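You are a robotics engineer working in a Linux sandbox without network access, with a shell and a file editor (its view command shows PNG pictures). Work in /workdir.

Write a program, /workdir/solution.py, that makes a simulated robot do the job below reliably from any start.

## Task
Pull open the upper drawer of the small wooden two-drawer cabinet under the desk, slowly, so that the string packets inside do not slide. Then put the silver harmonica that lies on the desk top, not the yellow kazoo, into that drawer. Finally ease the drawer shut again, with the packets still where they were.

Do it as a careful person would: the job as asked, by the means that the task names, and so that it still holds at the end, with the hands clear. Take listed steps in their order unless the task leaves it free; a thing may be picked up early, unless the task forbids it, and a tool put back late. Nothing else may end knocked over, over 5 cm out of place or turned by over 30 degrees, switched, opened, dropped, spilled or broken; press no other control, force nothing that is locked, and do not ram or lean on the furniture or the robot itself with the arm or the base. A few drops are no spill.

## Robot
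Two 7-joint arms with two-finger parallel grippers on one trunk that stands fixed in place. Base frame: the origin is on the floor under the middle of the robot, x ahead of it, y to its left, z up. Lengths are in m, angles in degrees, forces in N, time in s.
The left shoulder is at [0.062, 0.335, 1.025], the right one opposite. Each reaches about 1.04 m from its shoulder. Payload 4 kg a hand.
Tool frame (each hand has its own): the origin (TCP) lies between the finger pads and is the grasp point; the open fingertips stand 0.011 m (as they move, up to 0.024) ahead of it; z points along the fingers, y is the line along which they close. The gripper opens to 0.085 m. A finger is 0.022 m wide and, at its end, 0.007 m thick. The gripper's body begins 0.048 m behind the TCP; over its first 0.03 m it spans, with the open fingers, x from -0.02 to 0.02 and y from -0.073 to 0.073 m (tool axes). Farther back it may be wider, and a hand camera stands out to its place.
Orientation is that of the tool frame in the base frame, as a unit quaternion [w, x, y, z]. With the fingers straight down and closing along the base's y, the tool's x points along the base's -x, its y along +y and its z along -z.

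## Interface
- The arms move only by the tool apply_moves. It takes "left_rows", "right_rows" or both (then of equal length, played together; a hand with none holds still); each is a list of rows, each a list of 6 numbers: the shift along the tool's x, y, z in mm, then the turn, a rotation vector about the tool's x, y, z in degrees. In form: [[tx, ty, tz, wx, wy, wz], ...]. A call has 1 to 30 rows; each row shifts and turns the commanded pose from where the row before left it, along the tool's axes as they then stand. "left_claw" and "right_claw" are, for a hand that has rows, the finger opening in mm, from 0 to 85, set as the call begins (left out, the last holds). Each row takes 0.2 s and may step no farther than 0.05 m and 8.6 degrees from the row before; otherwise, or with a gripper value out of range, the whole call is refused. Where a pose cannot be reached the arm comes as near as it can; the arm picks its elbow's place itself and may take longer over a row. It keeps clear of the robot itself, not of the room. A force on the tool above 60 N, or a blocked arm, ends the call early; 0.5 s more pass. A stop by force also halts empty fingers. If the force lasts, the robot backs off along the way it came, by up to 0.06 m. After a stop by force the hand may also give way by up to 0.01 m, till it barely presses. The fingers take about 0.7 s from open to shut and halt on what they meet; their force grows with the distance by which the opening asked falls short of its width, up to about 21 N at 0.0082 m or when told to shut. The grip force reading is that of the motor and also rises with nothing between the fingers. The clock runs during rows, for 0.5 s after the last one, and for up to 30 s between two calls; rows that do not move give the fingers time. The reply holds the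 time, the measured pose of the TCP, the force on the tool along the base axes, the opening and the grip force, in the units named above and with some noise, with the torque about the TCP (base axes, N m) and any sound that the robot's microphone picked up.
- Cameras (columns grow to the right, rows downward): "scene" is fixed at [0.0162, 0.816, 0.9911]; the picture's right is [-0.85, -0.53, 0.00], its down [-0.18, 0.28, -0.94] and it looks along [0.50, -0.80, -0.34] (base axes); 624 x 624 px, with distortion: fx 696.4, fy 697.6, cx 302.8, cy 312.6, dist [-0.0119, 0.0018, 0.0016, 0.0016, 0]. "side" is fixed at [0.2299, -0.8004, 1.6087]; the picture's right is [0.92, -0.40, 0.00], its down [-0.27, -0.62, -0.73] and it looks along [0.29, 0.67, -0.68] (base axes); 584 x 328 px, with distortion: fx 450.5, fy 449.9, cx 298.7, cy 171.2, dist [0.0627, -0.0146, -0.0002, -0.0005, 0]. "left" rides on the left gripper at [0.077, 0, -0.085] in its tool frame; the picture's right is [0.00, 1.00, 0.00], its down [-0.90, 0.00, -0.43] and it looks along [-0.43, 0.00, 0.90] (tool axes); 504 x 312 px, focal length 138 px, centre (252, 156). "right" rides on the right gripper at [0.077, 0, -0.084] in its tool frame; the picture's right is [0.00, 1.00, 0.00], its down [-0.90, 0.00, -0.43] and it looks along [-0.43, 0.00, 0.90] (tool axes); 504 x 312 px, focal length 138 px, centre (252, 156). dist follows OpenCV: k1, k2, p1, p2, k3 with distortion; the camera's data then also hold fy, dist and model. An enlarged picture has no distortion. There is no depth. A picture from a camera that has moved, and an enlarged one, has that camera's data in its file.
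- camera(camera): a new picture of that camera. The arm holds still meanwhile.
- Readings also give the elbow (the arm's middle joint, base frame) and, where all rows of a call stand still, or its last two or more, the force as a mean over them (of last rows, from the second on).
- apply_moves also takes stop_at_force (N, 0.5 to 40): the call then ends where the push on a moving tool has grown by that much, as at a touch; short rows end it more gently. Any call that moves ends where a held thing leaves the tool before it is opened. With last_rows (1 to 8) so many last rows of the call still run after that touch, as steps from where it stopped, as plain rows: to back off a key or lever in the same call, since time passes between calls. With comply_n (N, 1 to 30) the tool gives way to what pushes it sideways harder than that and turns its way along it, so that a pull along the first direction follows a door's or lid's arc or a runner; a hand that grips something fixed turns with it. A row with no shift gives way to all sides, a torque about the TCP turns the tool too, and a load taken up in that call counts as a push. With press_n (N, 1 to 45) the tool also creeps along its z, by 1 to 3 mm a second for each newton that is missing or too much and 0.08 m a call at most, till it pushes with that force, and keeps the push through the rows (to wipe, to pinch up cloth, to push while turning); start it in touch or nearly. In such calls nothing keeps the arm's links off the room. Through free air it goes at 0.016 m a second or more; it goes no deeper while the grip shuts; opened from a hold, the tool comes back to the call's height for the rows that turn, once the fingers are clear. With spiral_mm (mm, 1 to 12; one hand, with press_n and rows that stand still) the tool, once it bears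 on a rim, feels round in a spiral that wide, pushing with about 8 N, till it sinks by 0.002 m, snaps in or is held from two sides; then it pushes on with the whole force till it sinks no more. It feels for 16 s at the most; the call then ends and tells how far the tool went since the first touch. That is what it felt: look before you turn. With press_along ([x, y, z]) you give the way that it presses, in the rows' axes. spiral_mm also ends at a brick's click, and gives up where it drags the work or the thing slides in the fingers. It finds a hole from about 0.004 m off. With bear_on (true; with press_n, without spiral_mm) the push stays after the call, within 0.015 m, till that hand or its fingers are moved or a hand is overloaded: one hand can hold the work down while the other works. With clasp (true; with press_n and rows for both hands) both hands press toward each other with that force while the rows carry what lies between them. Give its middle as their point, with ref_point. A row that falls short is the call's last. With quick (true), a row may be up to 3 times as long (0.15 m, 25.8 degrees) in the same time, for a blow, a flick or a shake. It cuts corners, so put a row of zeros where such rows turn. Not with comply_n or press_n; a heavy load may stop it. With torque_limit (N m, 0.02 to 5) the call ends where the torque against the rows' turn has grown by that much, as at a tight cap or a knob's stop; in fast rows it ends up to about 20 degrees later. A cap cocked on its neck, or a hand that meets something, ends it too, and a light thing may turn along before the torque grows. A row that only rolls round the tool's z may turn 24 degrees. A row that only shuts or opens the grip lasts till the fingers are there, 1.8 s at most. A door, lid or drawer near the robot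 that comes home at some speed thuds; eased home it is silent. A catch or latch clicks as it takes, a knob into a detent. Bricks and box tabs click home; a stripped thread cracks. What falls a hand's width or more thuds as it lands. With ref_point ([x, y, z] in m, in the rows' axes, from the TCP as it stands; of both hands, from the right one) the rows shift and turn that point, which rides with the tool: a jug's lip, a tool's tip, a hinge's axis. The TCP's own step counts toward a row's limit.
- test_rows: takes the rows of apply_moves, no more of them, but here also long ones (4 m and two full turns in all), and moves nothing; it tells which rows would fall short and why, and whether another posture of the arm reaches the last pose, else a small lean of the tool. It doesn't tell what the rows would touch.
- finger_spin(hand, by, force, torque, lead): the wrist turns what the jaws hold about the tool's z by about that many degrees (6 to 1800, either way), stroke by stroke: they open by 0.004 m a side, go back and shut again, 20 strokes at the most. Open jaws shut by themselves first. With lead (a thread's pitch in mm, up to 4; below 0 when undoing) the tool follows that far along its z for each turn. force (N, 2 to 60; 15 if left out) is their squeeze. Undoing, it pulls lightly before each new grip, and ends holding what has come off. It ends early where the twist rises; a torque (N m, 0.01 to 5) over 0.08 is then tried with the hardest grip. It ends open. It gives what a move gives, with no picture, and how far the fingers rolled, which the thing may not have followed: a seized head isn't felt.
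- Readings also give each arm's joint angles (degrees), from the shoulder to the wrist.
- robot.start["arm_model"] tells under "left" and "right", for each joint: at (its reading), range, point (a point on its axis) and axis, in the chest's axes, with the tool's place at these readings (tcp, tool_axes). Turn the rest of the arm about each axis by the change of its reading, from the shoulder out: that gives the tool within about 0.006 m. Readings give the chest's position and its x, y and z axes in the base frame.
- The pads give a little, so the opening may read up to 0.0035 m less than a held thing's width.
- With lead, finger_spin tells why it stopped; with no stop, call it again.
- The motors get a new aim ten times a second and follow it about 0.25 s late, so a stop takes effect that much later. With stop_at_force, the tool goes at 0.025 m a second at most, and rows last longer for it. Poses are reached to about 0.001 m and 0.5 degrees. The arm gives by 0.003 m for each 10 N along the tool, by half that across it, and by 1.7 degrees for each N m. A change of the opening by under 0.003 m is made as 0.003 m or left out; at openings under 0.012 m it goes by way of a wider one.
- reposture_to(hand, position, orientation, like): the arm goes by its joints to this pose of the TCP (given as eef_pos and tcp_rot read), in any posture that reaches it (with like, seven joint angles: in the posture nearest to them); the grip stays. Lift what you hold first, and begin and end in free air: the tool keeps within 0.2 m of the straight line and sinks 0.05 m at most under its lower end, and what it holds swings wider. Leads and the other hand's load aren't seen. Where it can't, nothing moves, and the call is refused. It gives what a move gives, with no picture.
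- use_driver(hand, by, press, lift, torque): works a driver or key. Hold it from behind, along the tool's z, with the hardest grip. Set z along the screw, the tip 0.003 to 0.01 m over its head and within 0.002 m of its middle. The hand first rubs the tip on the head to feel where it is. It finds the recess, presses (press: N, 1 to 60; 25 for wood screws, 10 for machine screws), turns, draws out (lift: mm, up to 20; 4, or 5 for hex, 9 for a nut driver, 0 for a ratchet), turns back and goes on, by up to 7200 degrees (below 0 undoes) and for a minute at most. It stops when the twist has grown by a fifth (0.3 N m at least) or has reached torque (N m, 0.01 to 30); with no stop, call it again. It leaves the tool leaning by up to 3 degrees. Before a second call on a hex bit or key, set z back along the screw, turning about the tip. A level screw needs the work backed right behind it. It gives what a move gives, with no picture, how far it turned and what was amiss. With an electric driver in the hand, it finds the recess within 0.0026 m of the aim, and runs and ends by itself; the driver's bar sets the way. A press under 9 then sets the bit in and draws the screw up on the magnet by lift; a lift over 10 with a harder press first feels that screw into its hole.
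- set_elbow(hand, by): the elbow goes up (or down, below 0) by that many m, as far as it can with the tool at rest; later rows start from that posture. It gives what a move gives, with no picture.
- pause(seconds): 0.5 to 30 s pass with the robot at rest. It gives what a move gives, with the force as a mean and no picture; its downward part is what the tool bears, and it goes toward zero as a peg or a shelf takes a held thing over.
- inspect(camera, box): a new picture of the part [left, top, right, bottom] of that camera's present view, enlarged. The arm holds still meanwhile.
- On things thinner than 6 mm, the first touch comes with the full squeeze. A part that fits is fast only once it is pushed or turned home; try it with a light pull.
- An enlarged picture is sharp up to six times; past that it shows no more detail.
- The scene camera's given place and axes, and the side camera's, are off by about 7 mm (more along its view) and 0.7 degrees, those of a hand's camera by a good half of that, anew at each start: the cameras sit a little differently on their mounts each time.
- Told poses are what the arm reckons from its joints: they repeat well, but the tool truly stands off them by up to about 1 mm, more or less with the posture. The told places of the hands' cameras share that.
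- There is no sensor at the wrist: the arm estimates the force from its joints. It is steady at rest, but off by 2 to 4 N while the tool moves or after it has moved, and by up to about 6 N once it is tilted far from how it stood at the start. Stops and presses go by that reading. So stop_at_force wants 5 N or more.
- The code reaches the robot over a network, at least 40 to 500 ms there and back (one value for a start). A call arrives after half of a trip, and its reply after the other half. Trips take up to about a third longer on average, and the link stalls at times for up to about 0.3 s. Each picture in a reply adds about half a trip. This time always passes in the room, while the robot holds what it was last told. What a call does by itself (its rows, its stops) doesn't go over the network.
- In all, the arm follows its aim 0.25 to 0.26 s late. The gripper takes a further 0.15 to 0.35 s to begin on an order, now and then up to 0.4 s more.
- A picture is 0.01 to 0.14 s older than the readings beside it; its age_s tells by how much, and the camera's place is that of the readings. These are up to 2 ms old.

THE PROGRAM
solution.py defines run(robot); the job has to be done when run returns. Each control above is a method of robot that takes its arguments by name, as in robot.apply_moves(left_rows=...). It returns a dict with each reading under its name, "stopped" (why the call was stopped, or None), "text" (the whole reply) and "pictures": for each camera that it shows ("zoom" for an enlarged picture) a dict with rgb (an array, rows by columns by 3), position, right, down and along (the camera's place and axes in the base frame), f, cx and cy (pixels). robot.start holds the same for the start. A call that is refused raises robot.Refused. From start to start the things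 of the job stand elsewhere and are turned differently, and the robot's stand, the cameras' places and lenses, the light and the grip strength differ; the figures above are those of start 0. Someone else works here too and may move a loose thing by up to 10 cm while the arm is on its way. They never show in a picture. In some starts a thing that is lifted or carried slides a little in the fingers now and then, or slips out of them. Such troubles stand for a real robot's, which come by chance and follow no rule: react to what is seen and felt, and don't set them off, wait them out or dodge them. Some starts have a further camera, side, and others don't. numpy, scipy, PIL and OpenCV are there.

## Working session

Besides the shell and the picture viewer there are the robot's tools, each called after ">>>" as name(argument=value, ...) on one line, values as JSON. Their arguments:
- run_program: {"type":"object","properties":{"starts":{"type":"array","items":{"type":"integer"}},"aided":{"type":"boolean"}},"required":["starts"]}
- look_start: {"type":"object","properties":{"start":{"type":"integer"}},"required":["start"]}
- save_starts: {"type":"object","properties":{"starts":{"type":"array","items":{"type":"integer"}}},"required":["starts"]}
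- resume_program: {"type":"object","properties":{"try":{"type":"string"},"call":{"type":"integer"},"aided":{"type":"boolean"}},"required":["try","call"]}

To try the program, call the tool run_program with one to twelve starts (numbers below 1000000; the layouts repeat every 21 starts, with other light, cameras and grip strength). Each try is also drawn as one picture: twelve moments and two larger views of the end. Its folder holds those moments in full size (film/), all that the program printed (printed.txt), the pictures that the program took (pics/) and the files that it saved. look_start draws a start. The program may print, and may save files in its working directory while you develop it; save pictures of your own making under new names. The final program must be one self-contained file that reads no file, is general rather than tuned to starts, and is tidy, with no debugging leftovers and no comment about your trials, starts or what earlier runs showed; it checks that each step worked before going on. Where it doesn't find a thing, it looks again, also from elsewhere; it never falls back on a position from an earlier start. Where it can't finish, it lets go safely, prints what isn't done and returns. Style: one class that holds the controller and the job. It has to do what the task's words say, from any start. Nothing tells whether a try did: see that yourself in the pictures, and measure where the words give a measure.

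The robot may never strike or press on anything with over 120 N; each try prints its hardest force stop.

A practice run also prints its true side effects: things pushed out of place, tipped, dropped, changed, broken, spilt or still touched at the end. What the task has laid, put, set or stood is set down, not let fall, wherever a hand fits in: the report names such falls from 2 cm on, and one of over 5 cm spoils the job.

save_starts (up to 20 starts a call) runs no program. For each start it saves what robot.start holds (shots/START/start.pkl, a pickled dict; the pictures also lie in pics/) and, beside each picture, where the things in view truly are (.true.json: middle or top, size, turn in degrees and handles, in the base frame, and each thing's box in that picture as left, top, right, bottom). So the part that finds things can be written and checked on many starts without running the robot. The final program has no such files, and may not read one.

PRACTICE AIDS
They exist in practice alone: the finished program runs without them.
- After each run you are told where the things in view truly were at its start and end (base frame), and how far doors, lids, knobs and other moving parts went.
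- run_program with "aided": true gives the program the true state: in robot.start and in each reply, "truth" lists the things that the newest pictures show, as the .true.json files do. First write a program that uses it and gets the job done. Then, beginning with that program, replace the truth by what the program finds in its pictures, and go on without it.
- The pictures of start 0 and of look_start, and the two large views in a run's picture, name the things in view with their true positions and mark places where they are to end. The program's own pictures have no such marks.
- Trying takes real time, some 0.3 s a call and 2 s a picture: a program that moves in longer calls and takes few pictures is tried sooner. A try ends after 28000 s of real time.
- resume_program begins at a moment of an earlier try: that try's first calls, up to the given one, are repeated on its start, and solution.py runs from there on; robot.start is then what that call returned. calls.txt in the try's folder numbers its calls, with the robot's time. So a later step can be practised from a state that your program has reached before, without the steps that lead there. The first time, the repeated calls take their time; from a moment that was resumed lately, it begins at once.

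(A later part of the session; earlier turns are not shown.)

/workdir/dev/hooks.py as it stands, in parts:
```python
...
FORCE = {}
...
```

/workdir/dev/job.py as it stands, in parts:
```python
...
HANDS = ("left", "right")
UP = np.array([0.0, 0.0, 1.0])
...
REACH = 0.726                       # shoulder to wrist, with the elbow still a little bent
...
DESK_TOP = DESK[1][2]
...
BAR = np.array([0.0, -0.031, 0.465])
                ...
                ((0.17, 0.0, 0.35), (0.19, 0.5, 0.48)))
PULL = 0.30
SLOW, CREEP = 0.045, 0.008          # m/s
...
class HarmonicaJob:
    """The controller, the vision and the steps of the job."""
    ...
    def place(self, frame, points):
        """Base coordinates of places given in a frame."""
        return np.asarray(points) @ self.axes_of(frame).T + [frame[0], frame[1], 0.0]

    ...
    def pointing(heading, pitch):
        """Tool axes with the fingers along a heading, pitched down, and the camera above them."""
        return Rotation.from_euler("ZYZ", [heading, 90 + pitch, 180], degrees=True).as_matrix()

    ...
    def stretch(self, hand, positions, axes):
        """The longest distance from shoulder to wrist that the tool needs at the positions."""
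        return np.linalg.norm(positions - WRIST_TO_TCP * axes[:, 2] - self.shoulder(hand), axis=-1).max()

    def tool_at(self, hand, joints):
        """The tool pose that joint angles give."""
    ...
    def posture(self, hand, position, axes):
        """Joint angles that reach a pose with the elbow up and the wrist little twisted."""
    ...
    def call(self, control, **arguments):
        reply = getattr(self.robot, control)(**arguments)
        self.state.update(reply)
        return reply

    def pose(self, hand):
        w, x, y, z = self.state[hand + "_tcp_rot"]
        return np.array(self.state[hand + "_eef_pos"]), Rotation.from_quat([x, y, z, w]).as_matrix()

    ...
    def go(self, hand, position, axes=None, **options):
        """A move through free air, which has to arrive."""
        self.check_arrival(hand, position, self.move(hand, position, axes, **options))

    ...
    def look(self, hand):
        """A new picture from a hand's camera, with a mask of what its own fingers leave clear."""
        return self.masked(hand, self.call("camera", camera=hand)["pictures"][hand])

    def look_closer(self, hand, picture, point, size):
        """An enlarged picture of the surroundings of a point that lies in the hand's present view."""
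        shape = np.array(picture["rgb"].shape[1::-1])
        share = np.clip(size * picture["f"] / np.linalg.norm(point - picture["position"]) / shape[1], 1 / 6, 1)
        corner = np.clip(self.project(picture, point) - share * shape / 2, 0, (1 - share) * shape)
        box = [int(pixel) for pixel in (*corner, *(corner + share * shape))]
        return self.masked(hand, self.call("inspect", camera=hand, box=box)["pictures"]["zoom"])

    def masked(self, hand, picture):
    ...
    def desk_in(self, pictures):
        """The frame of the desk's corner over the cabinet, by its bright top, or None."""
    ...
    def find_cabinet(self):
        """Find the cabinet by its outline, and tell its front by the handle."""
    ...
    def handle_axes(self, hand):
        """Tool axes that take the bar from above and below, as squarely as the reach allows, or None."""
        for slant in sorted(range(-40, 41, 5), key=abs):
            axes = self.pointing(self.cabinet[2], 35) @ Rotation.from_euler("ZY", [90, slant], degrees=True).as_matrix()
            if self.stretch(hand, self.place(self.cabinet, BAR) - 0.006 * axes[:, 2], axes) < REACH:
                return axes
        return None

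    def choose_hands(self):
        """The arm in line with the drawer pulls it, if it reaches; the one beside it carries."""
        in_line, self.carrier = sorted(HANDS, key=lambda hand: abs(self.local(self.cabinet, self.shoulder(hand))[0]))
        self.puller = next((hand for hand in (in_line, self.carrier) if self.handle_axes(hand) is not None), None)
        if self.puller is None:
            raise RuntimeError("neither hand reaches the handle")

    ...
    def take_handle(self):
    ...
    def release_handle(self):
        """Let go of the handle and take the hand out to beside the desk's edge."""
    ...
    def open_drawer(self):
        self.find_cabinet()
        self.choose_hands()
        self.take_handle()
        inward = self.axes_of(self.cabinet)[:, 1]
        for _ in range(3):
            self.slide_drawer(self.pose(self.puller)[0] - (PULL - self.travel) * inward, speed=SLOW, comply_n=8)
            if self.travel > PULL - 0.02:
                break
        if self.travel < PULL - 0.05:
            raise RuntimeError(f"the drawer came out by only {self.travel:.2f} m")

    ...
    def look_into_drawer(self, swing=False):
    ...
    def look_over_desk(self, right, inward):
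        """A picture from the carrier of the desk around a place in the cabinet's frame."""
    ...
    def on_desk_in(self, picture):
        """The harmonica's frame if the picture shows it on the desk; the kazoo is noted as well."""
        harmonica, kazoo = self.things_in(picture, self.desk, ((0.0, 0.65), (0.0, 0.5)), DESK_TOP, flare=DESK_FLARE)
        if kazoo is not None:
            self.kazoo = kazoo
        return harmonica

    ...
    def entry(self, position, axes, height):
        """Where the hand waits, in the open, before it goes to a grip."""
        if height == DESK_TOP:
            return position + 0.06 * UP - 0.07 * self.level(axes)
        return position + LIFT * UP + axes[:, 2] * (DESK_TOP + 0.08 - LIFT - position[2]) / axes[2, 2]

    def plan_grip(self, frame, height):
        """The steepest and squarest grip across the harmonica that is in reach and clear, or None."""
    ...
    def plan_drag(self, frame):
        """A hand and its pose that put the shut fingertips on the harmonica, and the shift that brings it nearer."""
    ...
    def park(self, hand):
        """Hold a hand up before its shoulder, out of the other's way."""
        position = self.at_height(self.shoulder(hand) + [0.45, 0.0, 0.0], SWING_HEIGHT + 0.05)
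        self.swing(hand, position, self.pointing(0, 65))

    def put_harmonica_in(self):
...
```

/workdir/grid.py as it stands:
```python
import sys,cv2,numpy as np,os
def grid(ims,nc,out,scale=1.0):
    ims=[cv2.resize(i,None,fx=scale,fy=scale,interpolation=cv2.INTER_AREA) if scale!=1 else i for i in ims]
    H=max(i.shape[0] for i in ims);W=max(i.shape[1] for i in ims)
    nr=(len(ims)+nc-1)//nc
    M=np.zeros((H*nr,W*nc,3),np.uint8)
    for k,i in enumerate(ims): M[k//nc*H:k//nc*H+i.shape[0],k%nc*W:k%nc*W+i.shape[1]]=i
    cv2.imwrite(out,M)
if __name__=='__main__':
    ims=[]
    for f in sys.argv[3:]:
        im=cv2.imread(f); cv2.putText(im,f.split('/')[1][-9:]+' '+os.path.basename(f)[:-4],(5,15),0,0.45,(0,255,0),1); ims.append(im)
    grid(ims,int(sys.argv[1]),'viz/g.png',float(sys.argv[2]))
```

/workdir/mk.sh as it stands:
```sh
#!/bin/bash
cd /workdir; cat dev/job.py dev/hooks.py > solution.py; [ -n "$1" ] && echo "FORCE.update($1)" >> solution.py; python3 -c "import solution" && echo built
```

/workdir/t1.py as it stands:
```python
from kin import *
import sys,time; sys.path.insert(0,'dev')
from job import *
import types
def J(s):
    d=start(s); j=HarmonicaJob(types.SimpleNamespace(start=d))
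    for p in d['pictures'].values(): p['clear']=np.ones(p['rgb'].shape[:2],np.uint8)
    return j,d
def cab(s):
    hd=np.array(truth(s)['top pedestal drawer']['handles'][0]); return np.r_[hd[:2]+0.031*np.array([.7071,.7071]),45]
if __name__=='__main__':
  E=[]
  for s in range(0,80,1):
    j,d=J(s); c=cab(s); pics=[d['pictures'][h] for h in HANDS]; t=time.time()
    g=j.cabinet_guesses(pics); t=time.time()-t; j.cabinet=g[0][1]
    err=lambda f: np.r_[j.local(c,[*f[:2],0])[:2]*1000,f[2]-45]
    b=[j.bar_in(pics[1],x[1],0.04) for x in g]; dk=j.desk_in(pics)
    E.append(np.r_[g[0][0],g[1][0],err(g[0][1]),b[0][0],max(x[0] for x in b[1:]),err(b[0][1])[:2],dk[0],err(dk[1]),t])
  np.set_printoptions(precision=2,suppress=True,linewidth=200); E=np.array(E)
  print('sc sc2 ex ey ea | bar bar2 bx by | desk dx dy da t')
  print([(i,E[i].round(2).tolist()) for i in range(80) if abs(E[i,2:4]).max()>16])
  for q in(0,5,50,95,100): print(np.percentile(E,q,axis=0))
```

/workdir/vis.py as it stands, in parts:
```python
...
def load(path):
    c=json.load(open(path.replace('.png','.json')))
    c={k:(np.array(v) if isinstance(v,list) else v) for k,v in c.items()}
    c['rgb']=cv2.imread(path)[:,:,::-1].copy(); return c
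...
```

>>> run_program(starts=[0,1,10], aided=true)

```text
start 0: the program ran to its end; ended at 144 s after 42 calls; force stops 0; side effects: none; picture: runs/009_start0/film.png
truly, at the start (base frame, m): top pedestal drawer middle [0.786, 0.322, 0.411], slid to 0.0 (shut 0.0, open 0.38); harmonica middle [0.934, 0.029, 0.709], turned -159.0 degrees; kazoo middle [0.951, -0.046, 0.711], turned -45.0 degrees
truly, at the end (base frame, m): top pedestal drawer middle [0.786, 0.322, 0.411], slid to -0.0 (shut 0.0, open 0.38); harmonica middle [0.773, 0.241, 0.387], turned 136.0 degrees; string packet middle [0.779, 0.426, 0.393], turned -45.0 degrees; string packet middle [0.871, 0.334, 0.393], turned -43.0 degrees; string packet middle [0.871, 0.518, 0.393], turned -47.0 degrees; string packet middle [0.963, 0.426, 0.393], turned -47.0 degrees; drawer lock thumb turn middle [0.784, 0.065, 0.495], turned to -0.0 degrees (shut 0.0, open 90.0)
truly, parts that move: top pedestal drawer slides from 0 (shut) to 380 (open) mm: 0 at the start, 0 to 301.7 on the way, -0 at the end; drawer lock thumb turn turns from 0 (shut) to 90 (open) degrees: -0 at the start, -0 to -0 on the way, -0 at the end; bottom pedestal drawer slides from 0 (shut) to 380 (open) mm: 0 at the start, 0 to 0 on the way, 0 at the end
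Done: the harmonica lies in the drawer and the drawer is shut.
t=143 []

start 1: the program ran to its end; ended at 52 s after 15 calls; force stops 0; side effects: pedestal top is still touched; picture: runs/009_start1/film.png
truly, at the start (base frame, m): top pedestal drawer middle [0.892, 0.357, 0.411], slid to 0.0 (shut 0.0, open 0.38); harmonica middle [0.939, 0.17, 0.709], turned 153.0 degrees
truly, at the end (base frame, m): top pedestal drawer middle [0.68, 0.145, 0.411], slid to 0.3003 (shut 0.0, open 0.38); harmonica middle [0.939, 0.17, 0.709], turned 153.0 degrees; pedestal top top [0.706, 0.171, 0.378], turned -45.0 degrees; string packet middle [0.623, 0.098, 0.393], turned -45.0 degrees; string packet middle [0.715, 0.006, 0.393], turned -43.0 degrees; string packet middle [0.715, 0.19, 0.393], turned -47.0 degrees; string packet middle [0.807, 0.098, 0.393], turned -47.0 degrees; drawer lock thumb turn middle [0.677, -0.112, 0.495], turned to -0.0 degrees (shut 0.0, open 90.0); string packet middle [0.715, 0.19, 0.387], turned -44.0 degrees; string packet middle [0.715, 0.19, 0.381], turned -42.0 degrees; string packet middle [0.807, 0.098, 0.387], turned -45.0 degrees
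truly, parts that move: top pedestal drawer slides from 0 (shut) to 380 (open) mm: 0 at the start, 0 to 300.3 on the way, 300.3 at the end; drawer lock thumb turn turns from 0 (shut) to 90 (open) degrees: -0 at the start, -0 to -0 on the way, -0 at the end; bottom pedestal drawer slides from 0 (shut) to 380 (open) mm: 0 at the start, 0 to 0 on the way, 0 at the end
Not done: put the harmonica in it, shut the drawer (no free place is seen in the drawer).
t=52 []

start 10: the program ran to its end; ended at 1 s after 2 calls; force stops 0; side effects: none; picture: runs/009_start10/film.png
truly, at the start (base frame, m): top pedestal drawer middle [0.928, 0.322, 0.411], slid to 0.0 (shut 0.0, open 0.38); harmonica middle [0.822, 0.08, 0.709], turned 153.0 degrees
truly, at the end (base frame, m): top pedestal drawer middle [0.928, 0.322, 0.411], slid to 0.0 (shut 0.0, open 0.38); harmonica middle [0.822, 0.08, 0.709], turned 153.0 degrees
truly, parts that move: top pedestal drawer slides from 0 (shut) to 380 (open) mm: 0 at the start, 0 to 0 on the way, 0 at the end
Not done: open the drawer, put the harmonica in it, shut the drawer (it found no way there; nothing moved).
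t=0 []
```

```bash
cd /workdir && cat runs/009_start0/log.txt; echo; tail -n 12 runs/009_start1/log.txt; cat runs/009_start10/log.txt; cat > kv.py <<'E'
import sys,pickle,cv2,glob
from grid import grid
ims=[]
for a in sys.argv[3:]:
    run,tags=a.split(':'); D=pickle.load(open(glob.glob(f'runs/*{run}/kept.pkl')[-1],'rb'))
    for t in (range(len(D)) if tags=='all' else map(int,tags.split(','))):
        im=D[t]['pic']['rgb'][:,:,::-1].copy(); cv2.putText(im,f'{run} {t}',(5,15),0,0.5,(0,255,0),1); ims.append(im)
grid(ims,int(sys.argv[1]),'viz/g.png',float(sys.argv[2]))
E
python3 kv.py 3 0.9 009_start0:all 009_start1:2
```

```text
0  see cabinets_in pic -1 [0.81, 0.68, 0.39, 0.34]  err [-5. -5.] 0.8
0  see front_in pic 0 [0.78]  err [-3. -2.] 0.8
17 R take_handle  at 0 -200 599 miss 1 F 0 1 2 w85 q 36 82 0 112 10 -69 -88 
17 R take_handle swung at 0 -200 599 miss 1 F 0 1 2 w85 q 36 82 0 112 10 -69 -88 
20 R take_handle  at 1 -93 509 miss 1 F -1 0 4 w30 q 37 94 -1 82 8 -51 -90 
20  see front_in pic 1 [0.83] [5. 5.] err [2. 3.] 0.8
22 R take_handle  at 6 -62 488 miss 1 F -2 1 3 w30 q 37 97 0 73 10 -44 -92 
25 R take_handle  at 7 -35 469 miss 1 F 0 -2 3 w30 q 38 100 -1 63 10 -38 -92 
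27 R take_handle  at 6 -30 468 miss 19 F -1 -2 4 w30 q 38 101 -1 62 10 -37 -92 STOP the force on the tool changed by as much as was as
29 R take_handle  at 6 -32 469 miss 1 F -2 1 2 w30 q 38 100 -1 62 10 -38 -92 
31 R take_handle fingers at 6 -33 468 miss 0 F -1 0 3 w10 q 38 101 -1 62 10 -38 -92 
44 R slide_drawer  at -4 -335 468 miss 4 F -2 7 4 w10 q 28 108 1 109 16 -91 -80 
58 L look_into_drawer  at -120 -199 780 miss 1 F 1 0 2 w85 q -3 41 -33 134 -41 -17 67 
58 L look_into_drawer swung at -120 -199 780 miss 1 F 1 0 2 w85 q -3 41 -33 134 -41 -17 67 
61 L look_over_desk  at 0 -63 900 miss 1 F 1 -2 2 w85 q -2 32 -28 117 -55 -16 62 
61  see desk_in pic 3 [0.5] [ 33. -92.] 
61  packets 0.2 travel 0.2998618088064157
61  see lying_in pic 4 [0.49, 0.49, 0.25] [315.  82.] err [7. 0.] 2 true [310.  77. 709.] -159 tilt 0
61  see kazoo pic 4 [0.32, 0.32, 0.22] [392.  42.] 
61  plan ('pitch', 42, 'open', 0.077, 'skew', -20)
66 L put_harmonica_in  at 263 26 787 miss 1 F 1 -2 1 w85 q 22 71 -18 54 -98 -34 92 
66  see lying_in pic 5 [0.51, 0.35, 0.34] [310.  82.] err [3. 3.] 1 true [310.  77. 709.] -159 tilt 0
66  see kazoo pic 5 [0.47, 0.47, 0.28] [371.  42.] 
66  plan ('pitch', 42, 'open', 0.075, 'skew', -16)
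69 L grip  at 306 77 772 miss 1 F 2 0 2 w75 q 22 85 -27 23 -108 -42 116 
73 L grip  at 307 78 726 miss 1 F 4 -3 2 w75 q 23 91 -27 19 -107 -40 116 
76 L grip fingers at 307 78 727 miss 0 F 2 -4 0 w27 q 23 90 -27 19 -107 -40 116 
79 L carry  at 307 77 772 miss 1 F 3 -2 0 w27 q 22 86 -28 22 -107 -42 116 
83 L carry  at 84 -12 772 miss 0 F 3 -3 0 w27 q -21 67 -45 97 -20 -9 76 
87 L carry  at 41 -185 772 miss 1 F 2 0 1 w27 q -13 69 -54 122 -22 -42 71 
93 L carry  at 39 -185 450 miss 1 F 2 0 1 w27 q -12 113 -42 91 13 -42 69 
98 L carry  at 40 -185 405 miss 6 F 2 -2 2 w27 q -13 119 -43 84 18 -38 69 STOP the force on the tool changed by as much as was as
100 L put_harmonica_in fingers at 40 -185 405 miss 0 F 2 -2 2 w45 q -13 119 -43 84 18 -38 69 
102 L leave_drawer  at 40 -185 453 miss 1 F 2 -2 1 w45 q -13 113 -42 92 13 -42 69 
107 L leave_drawer  at 42 -185 780 miss 2 F 3 -2 0 w45 q -13 67 -54 121 -23 -41 70 
109 L look_into_drawer  at -120 -200 781 miss 1 F 0 -1 0 w85 q -8 43 -41 133 -51 -20 79 
109  see lying_in pic 6 [0.32, 0.22, 0.17] [  49. -186.] err [ 3. -5.] 3 true [  43. -184.  387.] 136 tilt 0
109  see kazoo pic 6 [0.21, 0.19, 0.18] [-86. -29.] 
113 L park  at -120 -200 900 miss 0 F 1 -1 2 w85 q 31 15 12 128 -44 19 64 
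117 L park swung at -205 3 950 miss 1 F 0 1 2 w85 q -1 12 0 119 -2 24 3 
128 R slide_drawer  at 0 -54 468 miss 1 F -4 -4 9 w10 q 33 101 -8 66 13 -41 -85 
134 R slide_drawer  at 0 -35 468 miss 4 F -1 -3 3 w10 q 33 101 -8 62 13 -37 -86 STOP the force on the tool changed by as much as was as
136 R release_handle fingers at 0 -35 467 miss 0 F 0 -1 2 w30 q 33 102 -8 62 13 -37 -86 
139 R release_handle  at 0 -72 493 miss 1 F 0 0 4 w30 q 32 97 -8 74 12 -44 -83 
143 R release_handle  at 0 -200 601 miss 1 F 0 0 2 w30 q 28 82 -7 111 12 -66 -79 
143  see front_in pic 7 [0.83] [-1.  1.] err [2. 2.] 0.8

17 R take_handle  at -1 -201 599 miss 1 F 2 2 0 w85 q 34 81 3 94 14 -51 -95 
17 R take_handle swung at -1 -201 599 miss 1 F 2 2 0 w85 q 34 81 3 94 14 -51 -95 
19 R take_handle  at 0 -92 508 miss 1 F 2 0 -3 w30 q 35 97 1 58 16 -31 -100 
19  see front_in pic 1 [0.83] [3. 9.] err [2. 3.] -0.3
21 R take_handle  at 3 -60 488 miss 1 F 1 1 -1 w30 q 34 103 -1 44 21 -23 -102 
24 R take_handle  at 3 -31 469 miss 1 F 2 -1 -1 w30 q 33 111 -10 25 39 -12 -112 
29 R take_handle  at 3 -26 469 miss 19 F 1 0 -2 w30 q 26 118 -57 22 10 -4 -34 STOP the force on the tool changed by as much as was as
30 R take_handle  at 3 -28 469 miss 1 F 1 0 0 w30 q 26 118 -57 23 10 -6 -34 
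33 R take_handle fingers at 3 -30 469 miss 0 F 0 1 -1 w10 q 26 117 -56 24 10 -6 -34 
45 R slide_drawer  at 1 -336 468 miss 2 F 7 1 -3 w10 q -12 116 -40 96 24 -51 -26 
52 L look_into_drawer  at -120 -200 779 miss 1 F -2 -2 0 w85 q -4 42 -19 117 -39 4 75 
52 L look_into_drawer swung at -120 -200 779 miss 1 F -2 -2 0 w85 q -4 42 -19 117 -39 4 75 
0  see cabinets_in pic -1 [0.71, 0.63, 0.42, 0.38]  err [ 1. -2.] 0.5
0  see front_in pic 0 [0.83]  err [3. 2.] 0.5
```

View /workdir/viz/g.png

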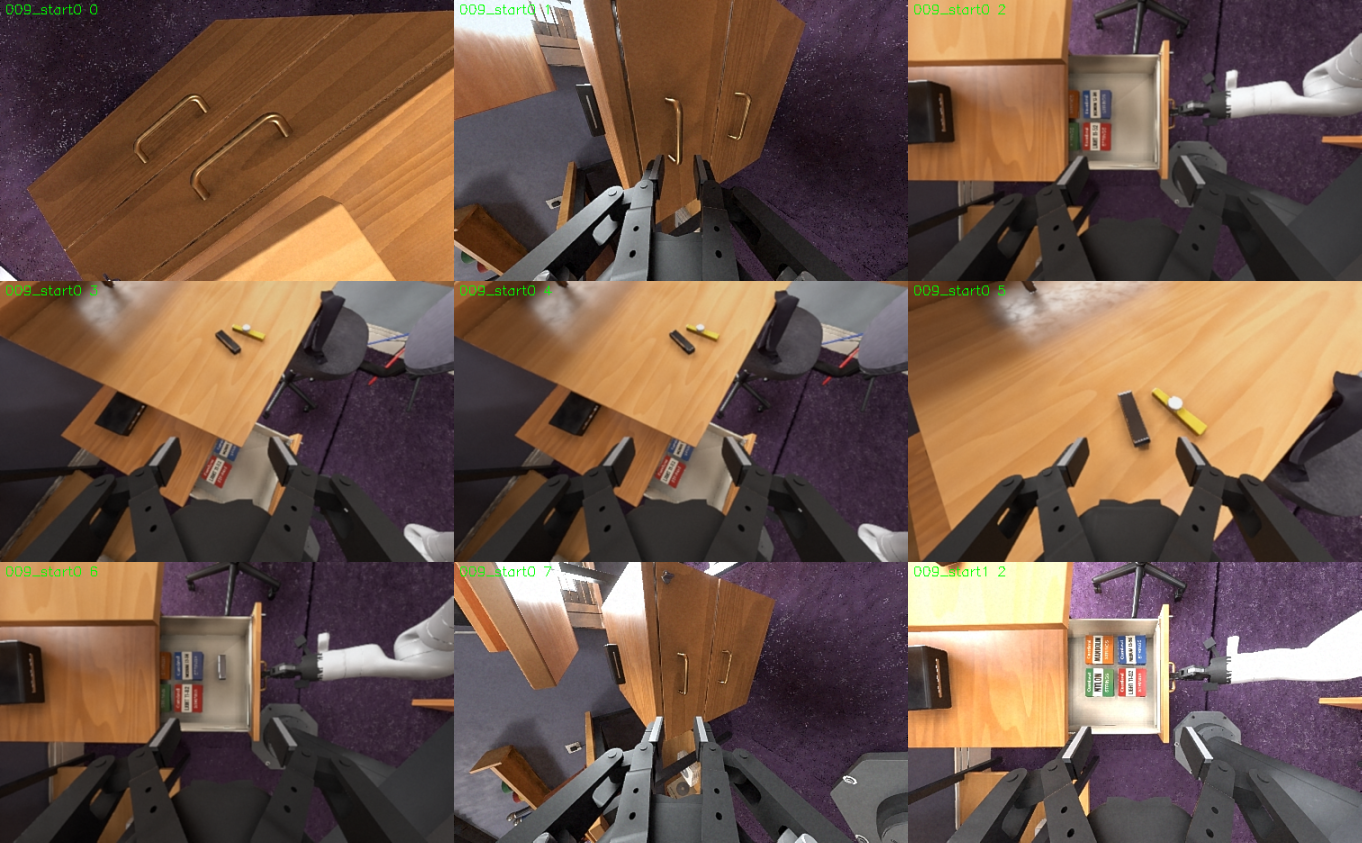

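```bash
cd /workdir && cat > t5.py <<'E'
from t1 import *
for s in (0,1,10,4,5,6,11,19,20):
    j,d=J(s); j.cabinet=cab(s); ax=j.handle_axes('right'); P=j.place(j.cabinet,[0,-0.2,0.9]); q1=j.posture('right',P,ax); q0=np.array(d['right_joint angles'])
    T=np.array([j.tool_at('right',q0+(q1-q0)*u)[0] for u in np.linspace(0,1,21)]); p0=T[0]; u=(P-p0)/np.linalg.norm(P-p0)
    off=np.linalg.norm((T-p0)-np.outer((T-p0)@u,u),axis=1).max()
    print(s,q0.round(),q1.round(),'off %.2f sink %.3f'%(off,min(p0[2],.9)-T[:,2].min()),'to left %.2f'%np.linalg.norm(T-d['left_eef_pos'],axis=1).min(), 'stretch %.3f'%j.stretch('right',j.place(j.cabinet,BAR)-0.006*ax[:,2],ax))
E
python3 t5.py; cat runs/009_start10/calls.txt
```

```text
0 [  0.  48. -38.  70.  29.  71. 142.] [ 36.  34.  -0. 126.  13. -36. -95.] off 0.07 sink 0.059 to left 0.30 stretch 0.632
1 [ -4.  35. -41.  84.  24.  70. 140.] [  32.   41.   -0.  106.   28.  -24. -108.] off 0.05 sink 0.023 to left 0.21 stretch 0.720
10 [ -8.  41. -43.  81.  29.  70. 142.] [  29.   42.   -0.  104.   22.  -23. -101.] off 0.05 sink 0.039 to left 0.25 stretch 0.725
4 [-11.  30. -45.  83.  21.  75. 145.] [  32.   41.   -0.  106.   28.  -24. -108.] off 0.06 sink 0.008 to left 0.28 stretch 0.721
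5 [  7.  37. -30.  80.  19.  69. 140.] [ 38.  41.  -0. 108.  15. -24. -99.] off 0.05 sink 0.028 to left 0.34 stretch 0.715
6 [-28.  47. -65.  82.  42.  78. 141.] [  28.   35.   -0.  124.   25.  -35. -101.] off 0.07 sink 0.061 to left 0.31 stretch 0.640
11 [-25.  44. -62.  78.  38.  81. 144.] [  23.   39.    0.  112. -142.   30.   69.] off 0.22 sink -0.000 to left 0.18 stretch 0.689
19 [-23.  48. -59.  84.  42.  72. 140.] [  20.   36.   -0.  121.   37.  -35. -107.] off 0.07 sink 0.067 to left 0.28 stretch 0.650
20 [-25.  35. -63.  90.  32.  75. 138.] [  30.   38.   -0.  115.   26.  -30. -104.] off 0.06 sink 0.032 to left 0.18 stretch 0.680
1 0.7 s inspect
```

```bash
cd /workdir && cat dev/job.py > solution.py && cat >> solution.py <<'E'
def run(robot):
    j=HarmonicaJob(robot); j.find_cabinet(); ax=j.handle_axes('right'); s=robot.start
    def rp(name,hand,P,R,like=True):
        x,y,z,w=Rotation.from_matrix(R).as_quat().tolist(); k={}
        if like is True: k['like']=j.posture(hand,np.array(P),R).tolist()
        elif like is not None: k['like']=like
        try: o=j.call('reposture_to',hand=hand,position=list(map(float,P)),orientation=[w,x,y,z],**k)
        except robot.Refused as e: print(name,'REFUSED',e,np.round(k.get('like',[]))); return False
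        if name: print(name,'ok t=%.0f'%o['time'],np.round(o[hand+'_joint angles']),np.round(k.get('like',[])))
        return True
    p0,R0=j.pose('right'); back=lambda: rp('','right',p0,R0,s['right_joint angles'])
    P=j.place(j.cabinet,[0,-0.2,0.9])
    for name,PP,like in(('same',P,True),('nolike',P,None),('higher',P+0.06*UP,True),('right',j.place(j.cabinet,[0.1,-0.25,0.9]),True)):
        if rp(name,'right',PP,ax,like): back()
    rp('park left','left',[0.51,0.335,0.95],j.pointing(0,65))
    if rp('same after park','right',P,ax): back()
    rp('park right','right',[0.51,-0.25,0.95],j.pointing(20,50)); rp('same from park','right',P,ax)
E
```

```text
(no output)
```

>>> run_program(starts=[10], aided=true)

```text
start 10: the program crashed; ended at 1 s after 1 calls; force stops 0; side effects: none; picture: runs/010_start10/film.png
truly, at the start (base frame, m): top pedestal drawer middle [0.928, 0.322, 0.411], slid to 0.0 (shut 0.0, open 0.38); harmonica middle [0.822, 0.08, 0.709], turned 153.0 degrees
truly, at the end (base frame, m): top pedestal drawer middle [0.928, 0.322, 0.411], slid to 0.0 (shut 0.0, open 0.38); harmonica middle [0.822, 0.08, 0.709], turned 153.0 degrees
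truly, parts that move: top pedestal drawer slides from 0 (shut) to 380 (open) mm: 0 at the start, 0 to 0 on the way, 0 at the end
Traceback (most recent call last):
  File "solution.py", line 871, in run
    if rp(name,'right',PP,ax,like): back()
       ~~^^^^^^^^^^^^^^^^^^^^^^^^^
  File "solution.py", line 861, in rp
    x,y,z,w=Rotation.from_matrix(R).as_quat().tolist(); k={}
            ~~~~~~~~~~~~~~~~~~~~^^^
  File "scipy/spatial/transform/_rotation.pyx", line 1128, in scipy.spatial.transform._rotation.Rotation.from_matrix
ValueError: Expected `matrix` to have shape (3, 3) or (N, 3, 3), got ()
```

```bash
cd /workdir && python3 - <<'E'
s=open('dev/job.py').read()
s=s.replace("- 0.006 * axes[:, 2], axes) < REACH:","- 0.006 * axes[:, 2], axes) < REACH + 0.005:")
s=s.replace("PULL = 0.30","PULL = 0.36")
s=s.replace('''        self.choose_hands()
        self.take_handle()''','''        self.choose_hands()
        self.park(next(hand for hand in HANDS if hand != self.puller))
        self.take_handle()''')
open('dev/job.py','w').write(s)
s=open('dev/hooks.py').read()
s=s.replace("def run(robot):",'''    def put_harmonica_in(s):
        if not FORCE.get('collect'): return super().put_harmonica_in()
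        if s.puller == 'left': s.release_handle()
        s.drawer_view = s.look_into_drawer(swing=True); s.look_closer('left', s.drawer_view, s.place(s.front, [0, 0.2, 0.38]), 0.46)
        s.desk = s.desk_in(s.pictures + [s.drawer_view, s.look_over_desk(0.2, 0.03)]); s.packets_begin = 0.2
        f = s.on_desk_in(s.kept[-1]['pic'] | dict(clear=s.masked('left', s.kept[-1]['pic'])['clear']))
        p = s.plan_grip(f, DESK_TOP); p = p[:2] if p else s.plan_drag(f)[1:3]
        s.go('left', s.entry(*p, DESK_TOP), p[1]); s.on_desk_in(s.look('left'))
        raise RuntimeError('collected')
def run(robot):''')
open('dev/hooks.py','w').write(s)
E
./mk.sh "collect=1"
```

```text
built
```

>>> run_program(starts=[42,44,3,4,5,27,7,71,30,10], aided=true)

```text
start 42: the program ran to its end; ended at 66 s after 22 calls; force stops 0; side effects: pedestal top is still touched; picture: runs/011_start42/film.png
truly, at the start (base frame, m): top pedestal drawer middle [0.787, 0.321, 0.411], slid to 0.0 (shut 0.0, open 0.38); harmonica middle [0.934, 0.029, 0.709], turned -160.0 degrees
truly, at the end (base frame, m): top pedestal drawer middle [0.532, 0.067, 0.411], slid to 0.3598 (shut 0.0, open 0.38); harmonica middle [0.934, 0.029, 0.709], turned -160.0 degrees; pedestal top top [0.558, 0.093, 0.378], turned -45.0 degrees; string packet middle [0.525, 0.171, 0.393], turned -45.0 degrees; string packet middle [0.617, 0.079, 0.393], turned -43.0 degrees; string packet middle [0.617, 0.263, 0.393], turned -47.0 degrees; string packet middle [0.709, 0.171, 0.393], turned -47.0 degrees; kazoo middle [0.951, -0.046, 0.711], turned -45.0 degrees; drawer lock thumb turn middle [0.529, -0.189, 0.495], turned to -0.0 degrees (shut 0.0, open 90.0); string packet middle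 [0.617, 0.079, 0.387], turned -44.0 degrees; string packet middle [0.617, 0.079, 0.381], turned -49.0 degrees; string packet middle [0.525, 0.171, 0.387], turned -48.0 degrees; string packet middle [0.525, 0.171, 0.381], turned -45.0 degrees; string packet middle [0.709, 0.171, 0.387], turned -45.0 degrees; string packet middle [0.709, 0.171, 0.381], turned -45.0 degrees; string packet middle [0.617, 0.263, 0.387], turned -44.0 degrees
truly, parts that move: top pedestal drawer slides from 0 (shut) to 380 (open) mm: 0 at the start, 0 to 359.8 on the way, 359.8 at the end; drawer lock thumb turn turns from 0 (shut) to 90 (open) degrees: -0 at the start, -0 to -0 on the way, -0 at the end; bottom pedestal drawer slides from 0 (shut) to 380 (open) mm: 0 at the start, 0 to 0 on the way, 0 at the end
Not done: put the harmonica in it, shut the drawer (collected).
t=66 []

start 44: the program ran to its end; ended at 71 s after 22 calls; force stops 0; side effects: pedestal top is still touched; picture: runs/011_start44/film.png
truly, at the start (base frame, m): top pedestal drawer middle [0.857, 0.392, 0.411], slid to 0.0 (shut 0.0, open 0.38); harmonica middle [0.952, -0.051, 0.709], turned -33.0 degrees
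truly, at the end (base frame, m): top pedestal drawer middle [0.603, 0.138, 0.411], slid to 0.3596 (shut 0.0, open 0.38); harmonica middle [0.952, -0.051, 0.709], turned -33.0 degrees; pedestal top top [0.629, 0.164, 0.378], turned -45.0 degrees; string packet middle [0.595, 0.242, 0.393], turned -45.0 degrees; string packet middle [0.687, 0.15, 0.393], turned -43.0 degrees; string packet middle [0.687, 0.334, 0.393], turned -47.0 degrees; string packet middle [0.779, 0.242, 0.393], turned -47.0 degrees; kazoo middle [1.022, 0.025, 0.711], turned -45.0 degrees; drawer lock thumb turn middle [0.6, -0.118, 0.495], turned to -0.0 degrees (shut 0.0, open 90.0); string packet middle [0.687, 0.15, 0.387], turned -44.0 degrees; string packet middle [0.687, 0.15, 0.381], turned -49.0 degrees; string packet middle [0.595, 0.242, 0.387], turned -48.0 degrees; string packet middle [0.595, 0.242, 0.381], turned -45.0 degrees; scarf middle [1.03, -0.296, 0.627], its own corners [[0.945, -0.23, 0.637], [0.914, -0.334, 0.56], [1.12, -0.368, 0.563], [1.127, -0.311, 0.702]], 19% lying open; string packet middle [0.779, 0.242, 0.387], turned -45.0 degrees; string packet middle [0.779, 0.242, 0.381], turned -45.0 degrees
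truly, parts that move: top pedestal drawer slides from 0 (shut) to 380 (open) mm: 0 at the start, 0 to 359.6 on the way, 359.6 at the end; drawer lock thumb turn turns from 0 (shut) to 90 (open) degrees: -0 at the start, -0 to -0 on the way, -0 at the end; bottom pedestal drawer slides from 0 (shut) to 380 (open) mm: 0 at the start, 0 to 0 on the way, 0 at the end
Not done: put the harmonica in it, shut the drawer (collected).
t=71 []

start 3: the program ran to its end; ended at 66 s after 22 calls; force stops 0; side effects: pedestal top is still touched; picture: runs/011_start3/film.png
truly, at the start (base frame, m): top pedestal drawer middle [0.786, 0.322, 0.411], slid to 0.0 (shut 0.0, open 0.38); harmonica middle [0.758, 0.055, 0.709], turned 44.0 degrees
truly, at the end (base frame, m): top pedestal drawer middle [0.531, 0.066, 0.411], slid to 0.361 (shut 0.0, open 0.38); harmonica middle [0.758, 0.055, 0.709], turned 44.0 degrees; pedestal top top [0.557, 0.092, 0.378], turned -45.0 degrees; string packet middle [0.502, 0.149, 0.393], turned -45.0 degrees; string packet middle [0.594, 0.057, 0.393], turned -43.0 degrees; string packet middle [0.594, 0.241, 0.393], turned -47.0 degrees; string packet middle [0.686, 0.149, 0.393], turned -47.0 degrees; drawer lock thumb turn middle [0.528, -0.19, 0.495], turned to -0.0 degrees (shut 0.0, open 90.0); kazoo middle [0.951, -0.046, 0.711], turned -45.0 degrees; string packet middle [0.594, 0.057, 0.387], turned -44.0 degrees; string packet middle [0.594, 0.057, 0.381], turned -49.0 degrees; string packet middle [0.502, 0.149, 0.387], turned -48.0 degrees; string packet middle [0.502, 0.149, 0.381], turned -45.0 degrees; string packet middle [0.686, 0.149, 0.387], turned -45.0 degrees; string packet middle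 [0.686, 0.149, 0.381], turned -45.0 degrees; string packet middle [0.594, 0.241, 0.387], turned -44.0 degrees
truly, parts that move: top pedestal drawer slides from 0 (shut) to 380 (open) mm: 0 at the start, 0 to 361 on the way, 361 at the end; drawer lock thumb turn turns from 0 (shut) to 90 (open) degrees: -0 at the start, -0 to -0 on the way, -0 at the end; bottom pedestal drawer slides from 0 (shut) to 380 (open) mm: 0 at the start, 0 to 0 on the way, 0 at the end
Not done: put the harmonica in it, shut the drawer (collected).
t=66 []

start 4: the program ran to its end; ended at 69 s after 22 calls; force stops 0; side effects: pedestal top is still touched; picture: runs/011_start4/film.png
truly, at the start (base frame, m): top pedestal drawer middle [0.892, 0.357, 0.411], slid to 0.0 (shut 0.0, open 0.38); harmonica middle [0.863, 0.07, 0.709], turned 178.0 degrees
truly, at the end (base frame, m): top pedestal drawer middle [0.639, 0.103, 0.411], slid to 0.3593 (shut 0.0, open 0.38); harmonica middle [0.863, 0.07, 0.709], turned 178.0 degrees; pedestal top top [0.664, 0.129, 0.378], turned -45.0 degrees; string packet middle [0.638, 0.214, 0.393], turned -45.0 degrees; string packet middle [0.729, 0.122, 0.393], turned -43.0 degrees; string packet middle [0.729, 0.306, 0.393], turned -47.0 degrees; string packet middle [0.821, 0.214, 0.393], turned -47.0 degrees; drawer lock thumb turn middle [0.636, -0.153, 0.495], turned to -0.0 degrees (shut 0.0, open 90.0); kazoo middle [1.057, -0.01, 0.711], turned -45.0 degrees; string packet middle [0.729, 0.122, 0.387], turned -44.0 degrees; string packet middle [0.729, 0.122, 0.381], turned -49.0 degrees; string packet middle [0.638, 0.214, 0.387], turned -48.0 degrees; string packet middle [0.638, 0.214, 0.381],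 turned -45.0 degrees; string packet middle [0.821, 0.214, 0.387], turned -45.0 degrees; string packet middle [0.821, 0.214, 0.381], turned -45.0 degrees; string packet middle [0.729, 0.306, 0.387], turned -44.0 degrees
truly, parts that move: top pedestal drawer slides from 0 (shut) to 380 (open) mm: 0 at the start, 0 to 359.3 on the way, 359.3 at the end; drawer lock thumb turn turns from 0 (shut) to 90 (open) degrees: -0 at the start, -0 to -0 on the way, -0 at the end; bottom pedestal drawer slides from 0 (shut) to 380 (open) mm: 0 at the start, 0 to 0 on the way, 0 at the end
Not done: put the harmonica in it, shut the drawer (collected).
t=69 []

start 5: the program ran to its end; ended at 66 s after 22 calls; force stops 0; side effects: pedestal top is still touched; picture: runs/011_start5/film.png
truly, at the start (base frame, m): top pedestal drawer middle [0.857, 0.392, 0.411], slid to 0.0 (shut 0.0, open 0.38); harmonica middle [0.863, 0.21, 0.709], turned 28.0 degrees
truly, at the end (base frame, m): top pedestal drawer middle [0.602, 0.137, 0.411], slid to 0.3608 (shut 0.0, open 0.38); harmonica middle [0.863, 0.21, 0.709], turned 28.0 degrees; pedestal top top [0.628, 0.163, 0.378], turned -45.0 degrees; string packet middle [0.54, 0.186, 0.393], turned -45.0 degrees; string packet middle [0.632, 0.094, 0.393], turned -43.0 degrees; string packet middle [0.631, 0.278, 0.393], turned -47.0 degrees; string packet middle [0.723, 0.186, 0.393], turned -47.0 degrees; drawer lock thumb turn middle [0.599, -0.119, 0.495], turned to -0.0 degrees (shut 0.0, open 90.0); string packet middle [0.632, 0.094, 0.387], turned -44.0 degrees; string packet middle [0.632, 0.094, 0.381], turned -49.0 degrees; string packet middle [0.54, 0.186, 0.387], turned -48.0 degrees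; string packet middle [0.54, 0.186, 0.381], turned -45.0 degrees; kazoo middle [1.022, 0.025, 0.711], turned -45.0 degrees; string packet middle [0.723, 0.186, 0.387], turned -45.0 degrees; string packet middle [0.723, 0.186, 0.381], turned -45.0 degrees; string packet middle [0.631, 0.278, 0.387], turned -44.0 degrees
truly, parts that move: top pedestal drawer slides from 0 (shut) to 380 (open) mm: 0 at the start, 0 to 360.8 on the way, 360.8 at the end; drawer lock thumb turn turns from 0 (shut) to 90 (open) degrees: -0 at the start, -0 to -0 on the way, -0 at the end; bottom pedestal drawer slides from 0 (shut) to 380 (open) mm: 0 at the start, 0 to 0 on the way, 0 at the end
Not done: put the harmonica in it, shut the drawer (collected).
t=65 []

start 27: the program ran to its end; ended at 66 s after 22 calls; force stops 0; side effects: pedestal top is still touched; picture: runs/011_start27/film.png
truly, at the start (base frame, m): top pedestal drawer middle [0.822, 0.286, 0.411], slid to 0.0 (shut 0.0, open 0.38); harmonica middle [0.948, 0.007, 0.709], turned -98.0 degrees
truly, at the end (base frame, m): top pedestal drawer middle [0.567, 0.031, 0.411], slid to 0.3604 (shut 0.0, open 0.38); harmonica middle [0.948, 0.007, 0.709], turned -98.0 degrees; pedestal top top [0.593, 0.057, 0.378], turned -45.0 degrees; string packet middle [0.503, -0.009, 0.393], turned -45.0 degrees; string packet middle [0.595, -0.1, 0.393], turned -43.0 degrees; string packet middle [0.595, 0.083, 0.393], turned -47.0 degrees; string packet middle [0.687, -0.008, 0.393], turned -47.0 degrees; string packet middle [0.503, -0.009, 0.387], turned -48.0 degrees; drawer lock thumb turn middle [0.564, -0.225, 0.495], turned to -0.0 degrees (shut 0.0, open 90.0); kazoo middle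 [0.986, -0.081, 0.711], turned -45.0 degrees; string packet middle [0.595, -0.1, 0.387], turned -44.0 degrees; string packet middle [0.595, -0.1, 0.381], turned -49.0 degrees; string packet middle [0.595, 0.083, 0.387], turned -44.0 degrees; string packet middle [0.595, 0.083, 0.381], turned -42.0 degrees; string packet middle [0.687, -0.008, 0.387], turned -45.0 degrees; string packet middle [0.687, -0.008, 0.381], turned -45.0 degrees
truly, parts that move: top pedestal drawer slides from 0 (shut) to 380 (open) mm: 0 at the start, 0 to 360.4 on the way, 360.4 at the end; drawer lock thumb turn turns from 0 (shut) to 90 (open) degrees: -0 at the start, -0 to -0 on the way, -0 at the end; bottom pedestal drawer slides from 0 (shut) to 380 (open) mm: 0 at the start, 0 to 0 on the way, 0 at the end
Not done: put the harmonica in it, shut the drawer (collected).
t=66 []

start 7: the program ran to its end; ended at 65 s after 22 calls; force stops 0; side effects: pedestal top is still touched; picture: runs/011_start7/film.png
truly, at the start (base frame, m): top pedestal drawer middle [0.786, 0.322, 0.411], slid to 0.0 (shut 0.0, open 0.38); harmonica middle [0.847, 0.072, 0.709], turned -31.0 degrees
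truly, at the end (base frame, m): top pedestal drawer middle [0.532, 0.067, 0.411], slid to 0.3594 (shut 0.0, open 0.38); harmonica middle [0.847, 0.072, 0.709], turned -31.0 degrees; pedestal top top [0.558, 0.093, 0.378], turned -45.0 degrees; string packet middle [0.404, 0.051, 0.393], turned -45.0 degrees; string packet middle [0.496, -0.041, 0.393], turned -43.0 degrees; string packet middle [0.496, 0.143, 0.393], turned -47.0 degrees; string packet middle [0.588, 0.051, 0.393], turned -47.0 degrees; string packet middle [0.496, -0.041, 0.387], turned -44.0 degrees; string packet middle [0.496, -0.041, 0.381], turned -48.0 degrees; string packet middle [0.404, 0.051, 0.387], turned -48.0 degrees; drawer lock thumb turn middle [0.529, -0.189, 0.495], turned to -0.0 degrees (shut 0.0, open 90.0); kazoo middle [0.951, -0.046, 0.711], turned -45.0 degrees; string packet middle [0.588, 0.051, 0.387], turned -45.0 degrees; string packet middle [0.588, 0.051, 0.381], turned -45.0 degrees; string packet middle [0.496, 0.143, 0.387], turned -44.0 degrees; string packet middle [0.496, 0.143, 0.381], turned -42.0 degrees
truly, parts that move: top pedestal drawer slides from 0 (shut) to 380 (open) mm: 0 at the start, 0 to 359.4 on the way, 359.4 at the end; drawer lock thumb turn turns from 0 (shut) to 90 (open) degrees: -0 at the start, -0 to -0 on the way, -0 at the end; bottom pedestal drawer slides from 0 (shut) to 380 (open) mm: 0 at the start, 0 to 0 on the way, 0 at the end
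Not done: put the harmonica in it, shut the drawer (collected).
t=65 []

start 71: the program ran to its end; ended at 67 s after 22 calls; force stops 0; side effects: pedestal top is still touched; picture: runs/011_start71/film.png
truly, at the start (base frame, m): top pedestal drawer middle [0.786, 0.322, 0.411], slid to 0.0 (shut 0.0, open 0.38); harmonica middle [0.925, 0.094, 0.709], turned 115.0 degrees
truly, at the end (base frame, m): top pedestal drawer middle [0.532, 0.067, 0.411], slid to 0.3597 (shut 0.0, open 0.38); harmonica middle [0.925, 0.094, 0.709], turned 115.0 degrees; pedestal top top [0.558, 0.093, 0.378], turned -45.0 degrees; string packet middle [0.504, 0.151, 0.393], turned -45.0 degrees; string packet middle [0.596, 0.059, 0.393], turned -43.0 degrees; string packet middle [0.596, 0.243, 0.393], turned -47.0 degrees; string packet middle [0.688, 0.151, 0.393], turned -47.0 degrees; drawer lock thumb turn middle [0.529, -0.189, 0.495], turned to -0.0 degrees (shut 0.0, open 90.0); kazoo middle [0.951, -0.046, 0.711], turned -45.0 degrees; string packet middle [0.596, 0.059, 0.387], turned -44.0 degrees; string packet middle [0.596, 0.059, 0.381], turned -49.0 degrees; string packet middle [0.504, 0.151, 0.387], turned -48.0 degrees; string packet middle [0.504, 0.151, 0.381], turned -45.0 degrees; hard drive middle [0.901, 0.471, 0.561], turned -41.0 degrees; string packet middle [0.688, 0.151, 0.387], turned -45.0 degrees; string packet middle [0.688, 0.151, 0.381], turned -45.0 degrees
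truly, parts that move: top pedestal drawer slides from 0 (shut) to 380 (open) mm: 0 at the start, 0 to 359.7 on the way, 359.7 at the end; drawer lock thumb turn turns from 0 (shut) to 90 (open) degrees: -0 at the start, -0 to -0 on the way, -0 at the end; bottom pedestal drawer slides from 0 (shut) to 380 (open) mm: 0 at the start, 0 to 0 on the way, 0 at the end
Not done: put the harmonica in it, shut the drawer (collected).
t=66 []

start 30: the program ran to its end; ended at 68 s after 22 calls; force stops 0; side effects: pedestal top is still touched; picture: runs/011_start30/film.png
truly, at the start (base frame, m): top pedestal drawer middle [0.822, 0.286, 0.411], slid to 0.0 (shut 0.0, open 0.38); harmonica middle [0.863, 0.021, 0.709], turned 49.0 degrees
truly, at the end (base frame, m): top pedestal drawer middle [0.567, 0.031, 0.411], slid to 0.3606 (shut 0.0, open 0.38); harmonica middle [0.863, 0.021, 0.709], turned 49.0 degrees; pedestal top top [0.593, 0.057, 0.378], turned -45.0 degrees; string packet middle [0.499, 0.075, 0.393], turned -45.0 degrees; string packet middle [0.591, -0.016, 0.393], turned -43.0 degrees; string packet middle [0.591, 0.167, 0.393], turned -47.0 degrees; string packet middle [0.683, 0.075, 0.393], turned -47.0 degrees; drawer lock thumb turn middle [0.564, -0.225, 0.495], turned to -0.0 degrees (shut 0.0, open 90.0); string packet middle [0.591, -0.016, 0.387], turned -44.0 degrees; kazoo middle [0.986, -0.081, 0.711], turned -45.0 degrees; string packet middle [0.591, -0.016, 0.381], turned -49.0 degrees; string packet middle [0.499, 0.075, 0.387], turned -48.0 degrees; string packet middle [0.499, 0.075, 0.381], turned -45.0 degrees; string packet middle [0.683, 0.075, 0.387], turned -45.0 degrees; string packet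 middle [0.683, 0.075, 0.381], turned -45.0 degrees; string packet middle [0.591, 0.167, 0.387], turned -44.0 degrees
truly, parts that move: top pedestal drawer slides from 0 (shut) to 380 (open) mm: 0 at the start, 0 to 360.6 on the way, 360.6 at the end; drawer lock thumb turn turns from 0 (shut) to 90 (open) degrees: -0 at the start, -0 to -0 on the way, -0 at the end; bottom pedestal drawer slides from 0 (shut) to 380 (open) mm: 0 at the start, 0 to 0 on the way, 0 at the end
Not done: put the harmonica in it, shut the drawer (collected).
t=67 []

start 10: the program ran to its end; ended at 70 s after 22 calls; force stops 0; side effects: pedestal top is still touched; picture: runs/011_start10/film.png
truly, at the start (base frame, m): top pedestal drawer middle [0.928, 0.322, 0.411], slid to 0.0 (shut 0.0, open 0.38); harmonica middle [0.822, 0.08, 0.709], turned 153.0 degrees
truly, at the end (base frame, m): top pedestal drawer middle [0.672, 0.066, 0.411], slid to 0.3613 (shut 0.0, open 0.38); harmonica middle [0.822, 0.08, 0.709], turned 153.0 degrees; pedestal top top [0.698, 0.092, 0.378], turned -45.0 degrees; string packet middle [0.691, 0.197, 0.393], turned -45.0 degrees; string packet middle [0.783, 0.105, 0.393], turned -43.0 degrees; string packet middle [0.783, 0.289, 0.393], turned -47.0 degrees; string packet middle [0.875, 0.197, 0.393], turned -47.0 degrees; drawer lock thumb turn middle [0.67, -0.19, 0.495], turned to -0.0 degrees (shut 0.0, open 90.0); string packet middle [0.783, 0.105, 0.387], turned -44.0 degrees; string packet middle [0.783, 0.105, 0.381], turned -49.0 degrees; string packet middle [0.691, 0.197, 0.387], turned -48.0 degrees; string packet middle [0.691, 0.197, 0.381], turned -45.0 degrees; kazoo middle [1.092, -0.046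, 0.711], turned -45.0 degrees; string packet middle [0.875, 0.197, 0.387], turned -45.0 degrees; string packet middle [0.875, 0.197, 0.381], turned -45.0 degrees; string packet middle [0.783, 0.289, 0.387], turned -44.0 degrees
truly, parts that move: top pedestal drawer slides from 0 (shut) to 380 (open) mm: 0 at the start, 0 to 361.3 on the way, 361.3 at the end; drawer lock thumb turn turns from 0 (shut) to 90 (open) degrees: -0 at the start, -0 to -0 on the way, -0 at the end; bottom pedestal drawer slides from 0 (shut) to 380 (open) mm: 0 at the start, 0 to 0 on the way, 0 at the end
Not done: put the harmonica in it, shut the drawer (collected).
t=69 []
```

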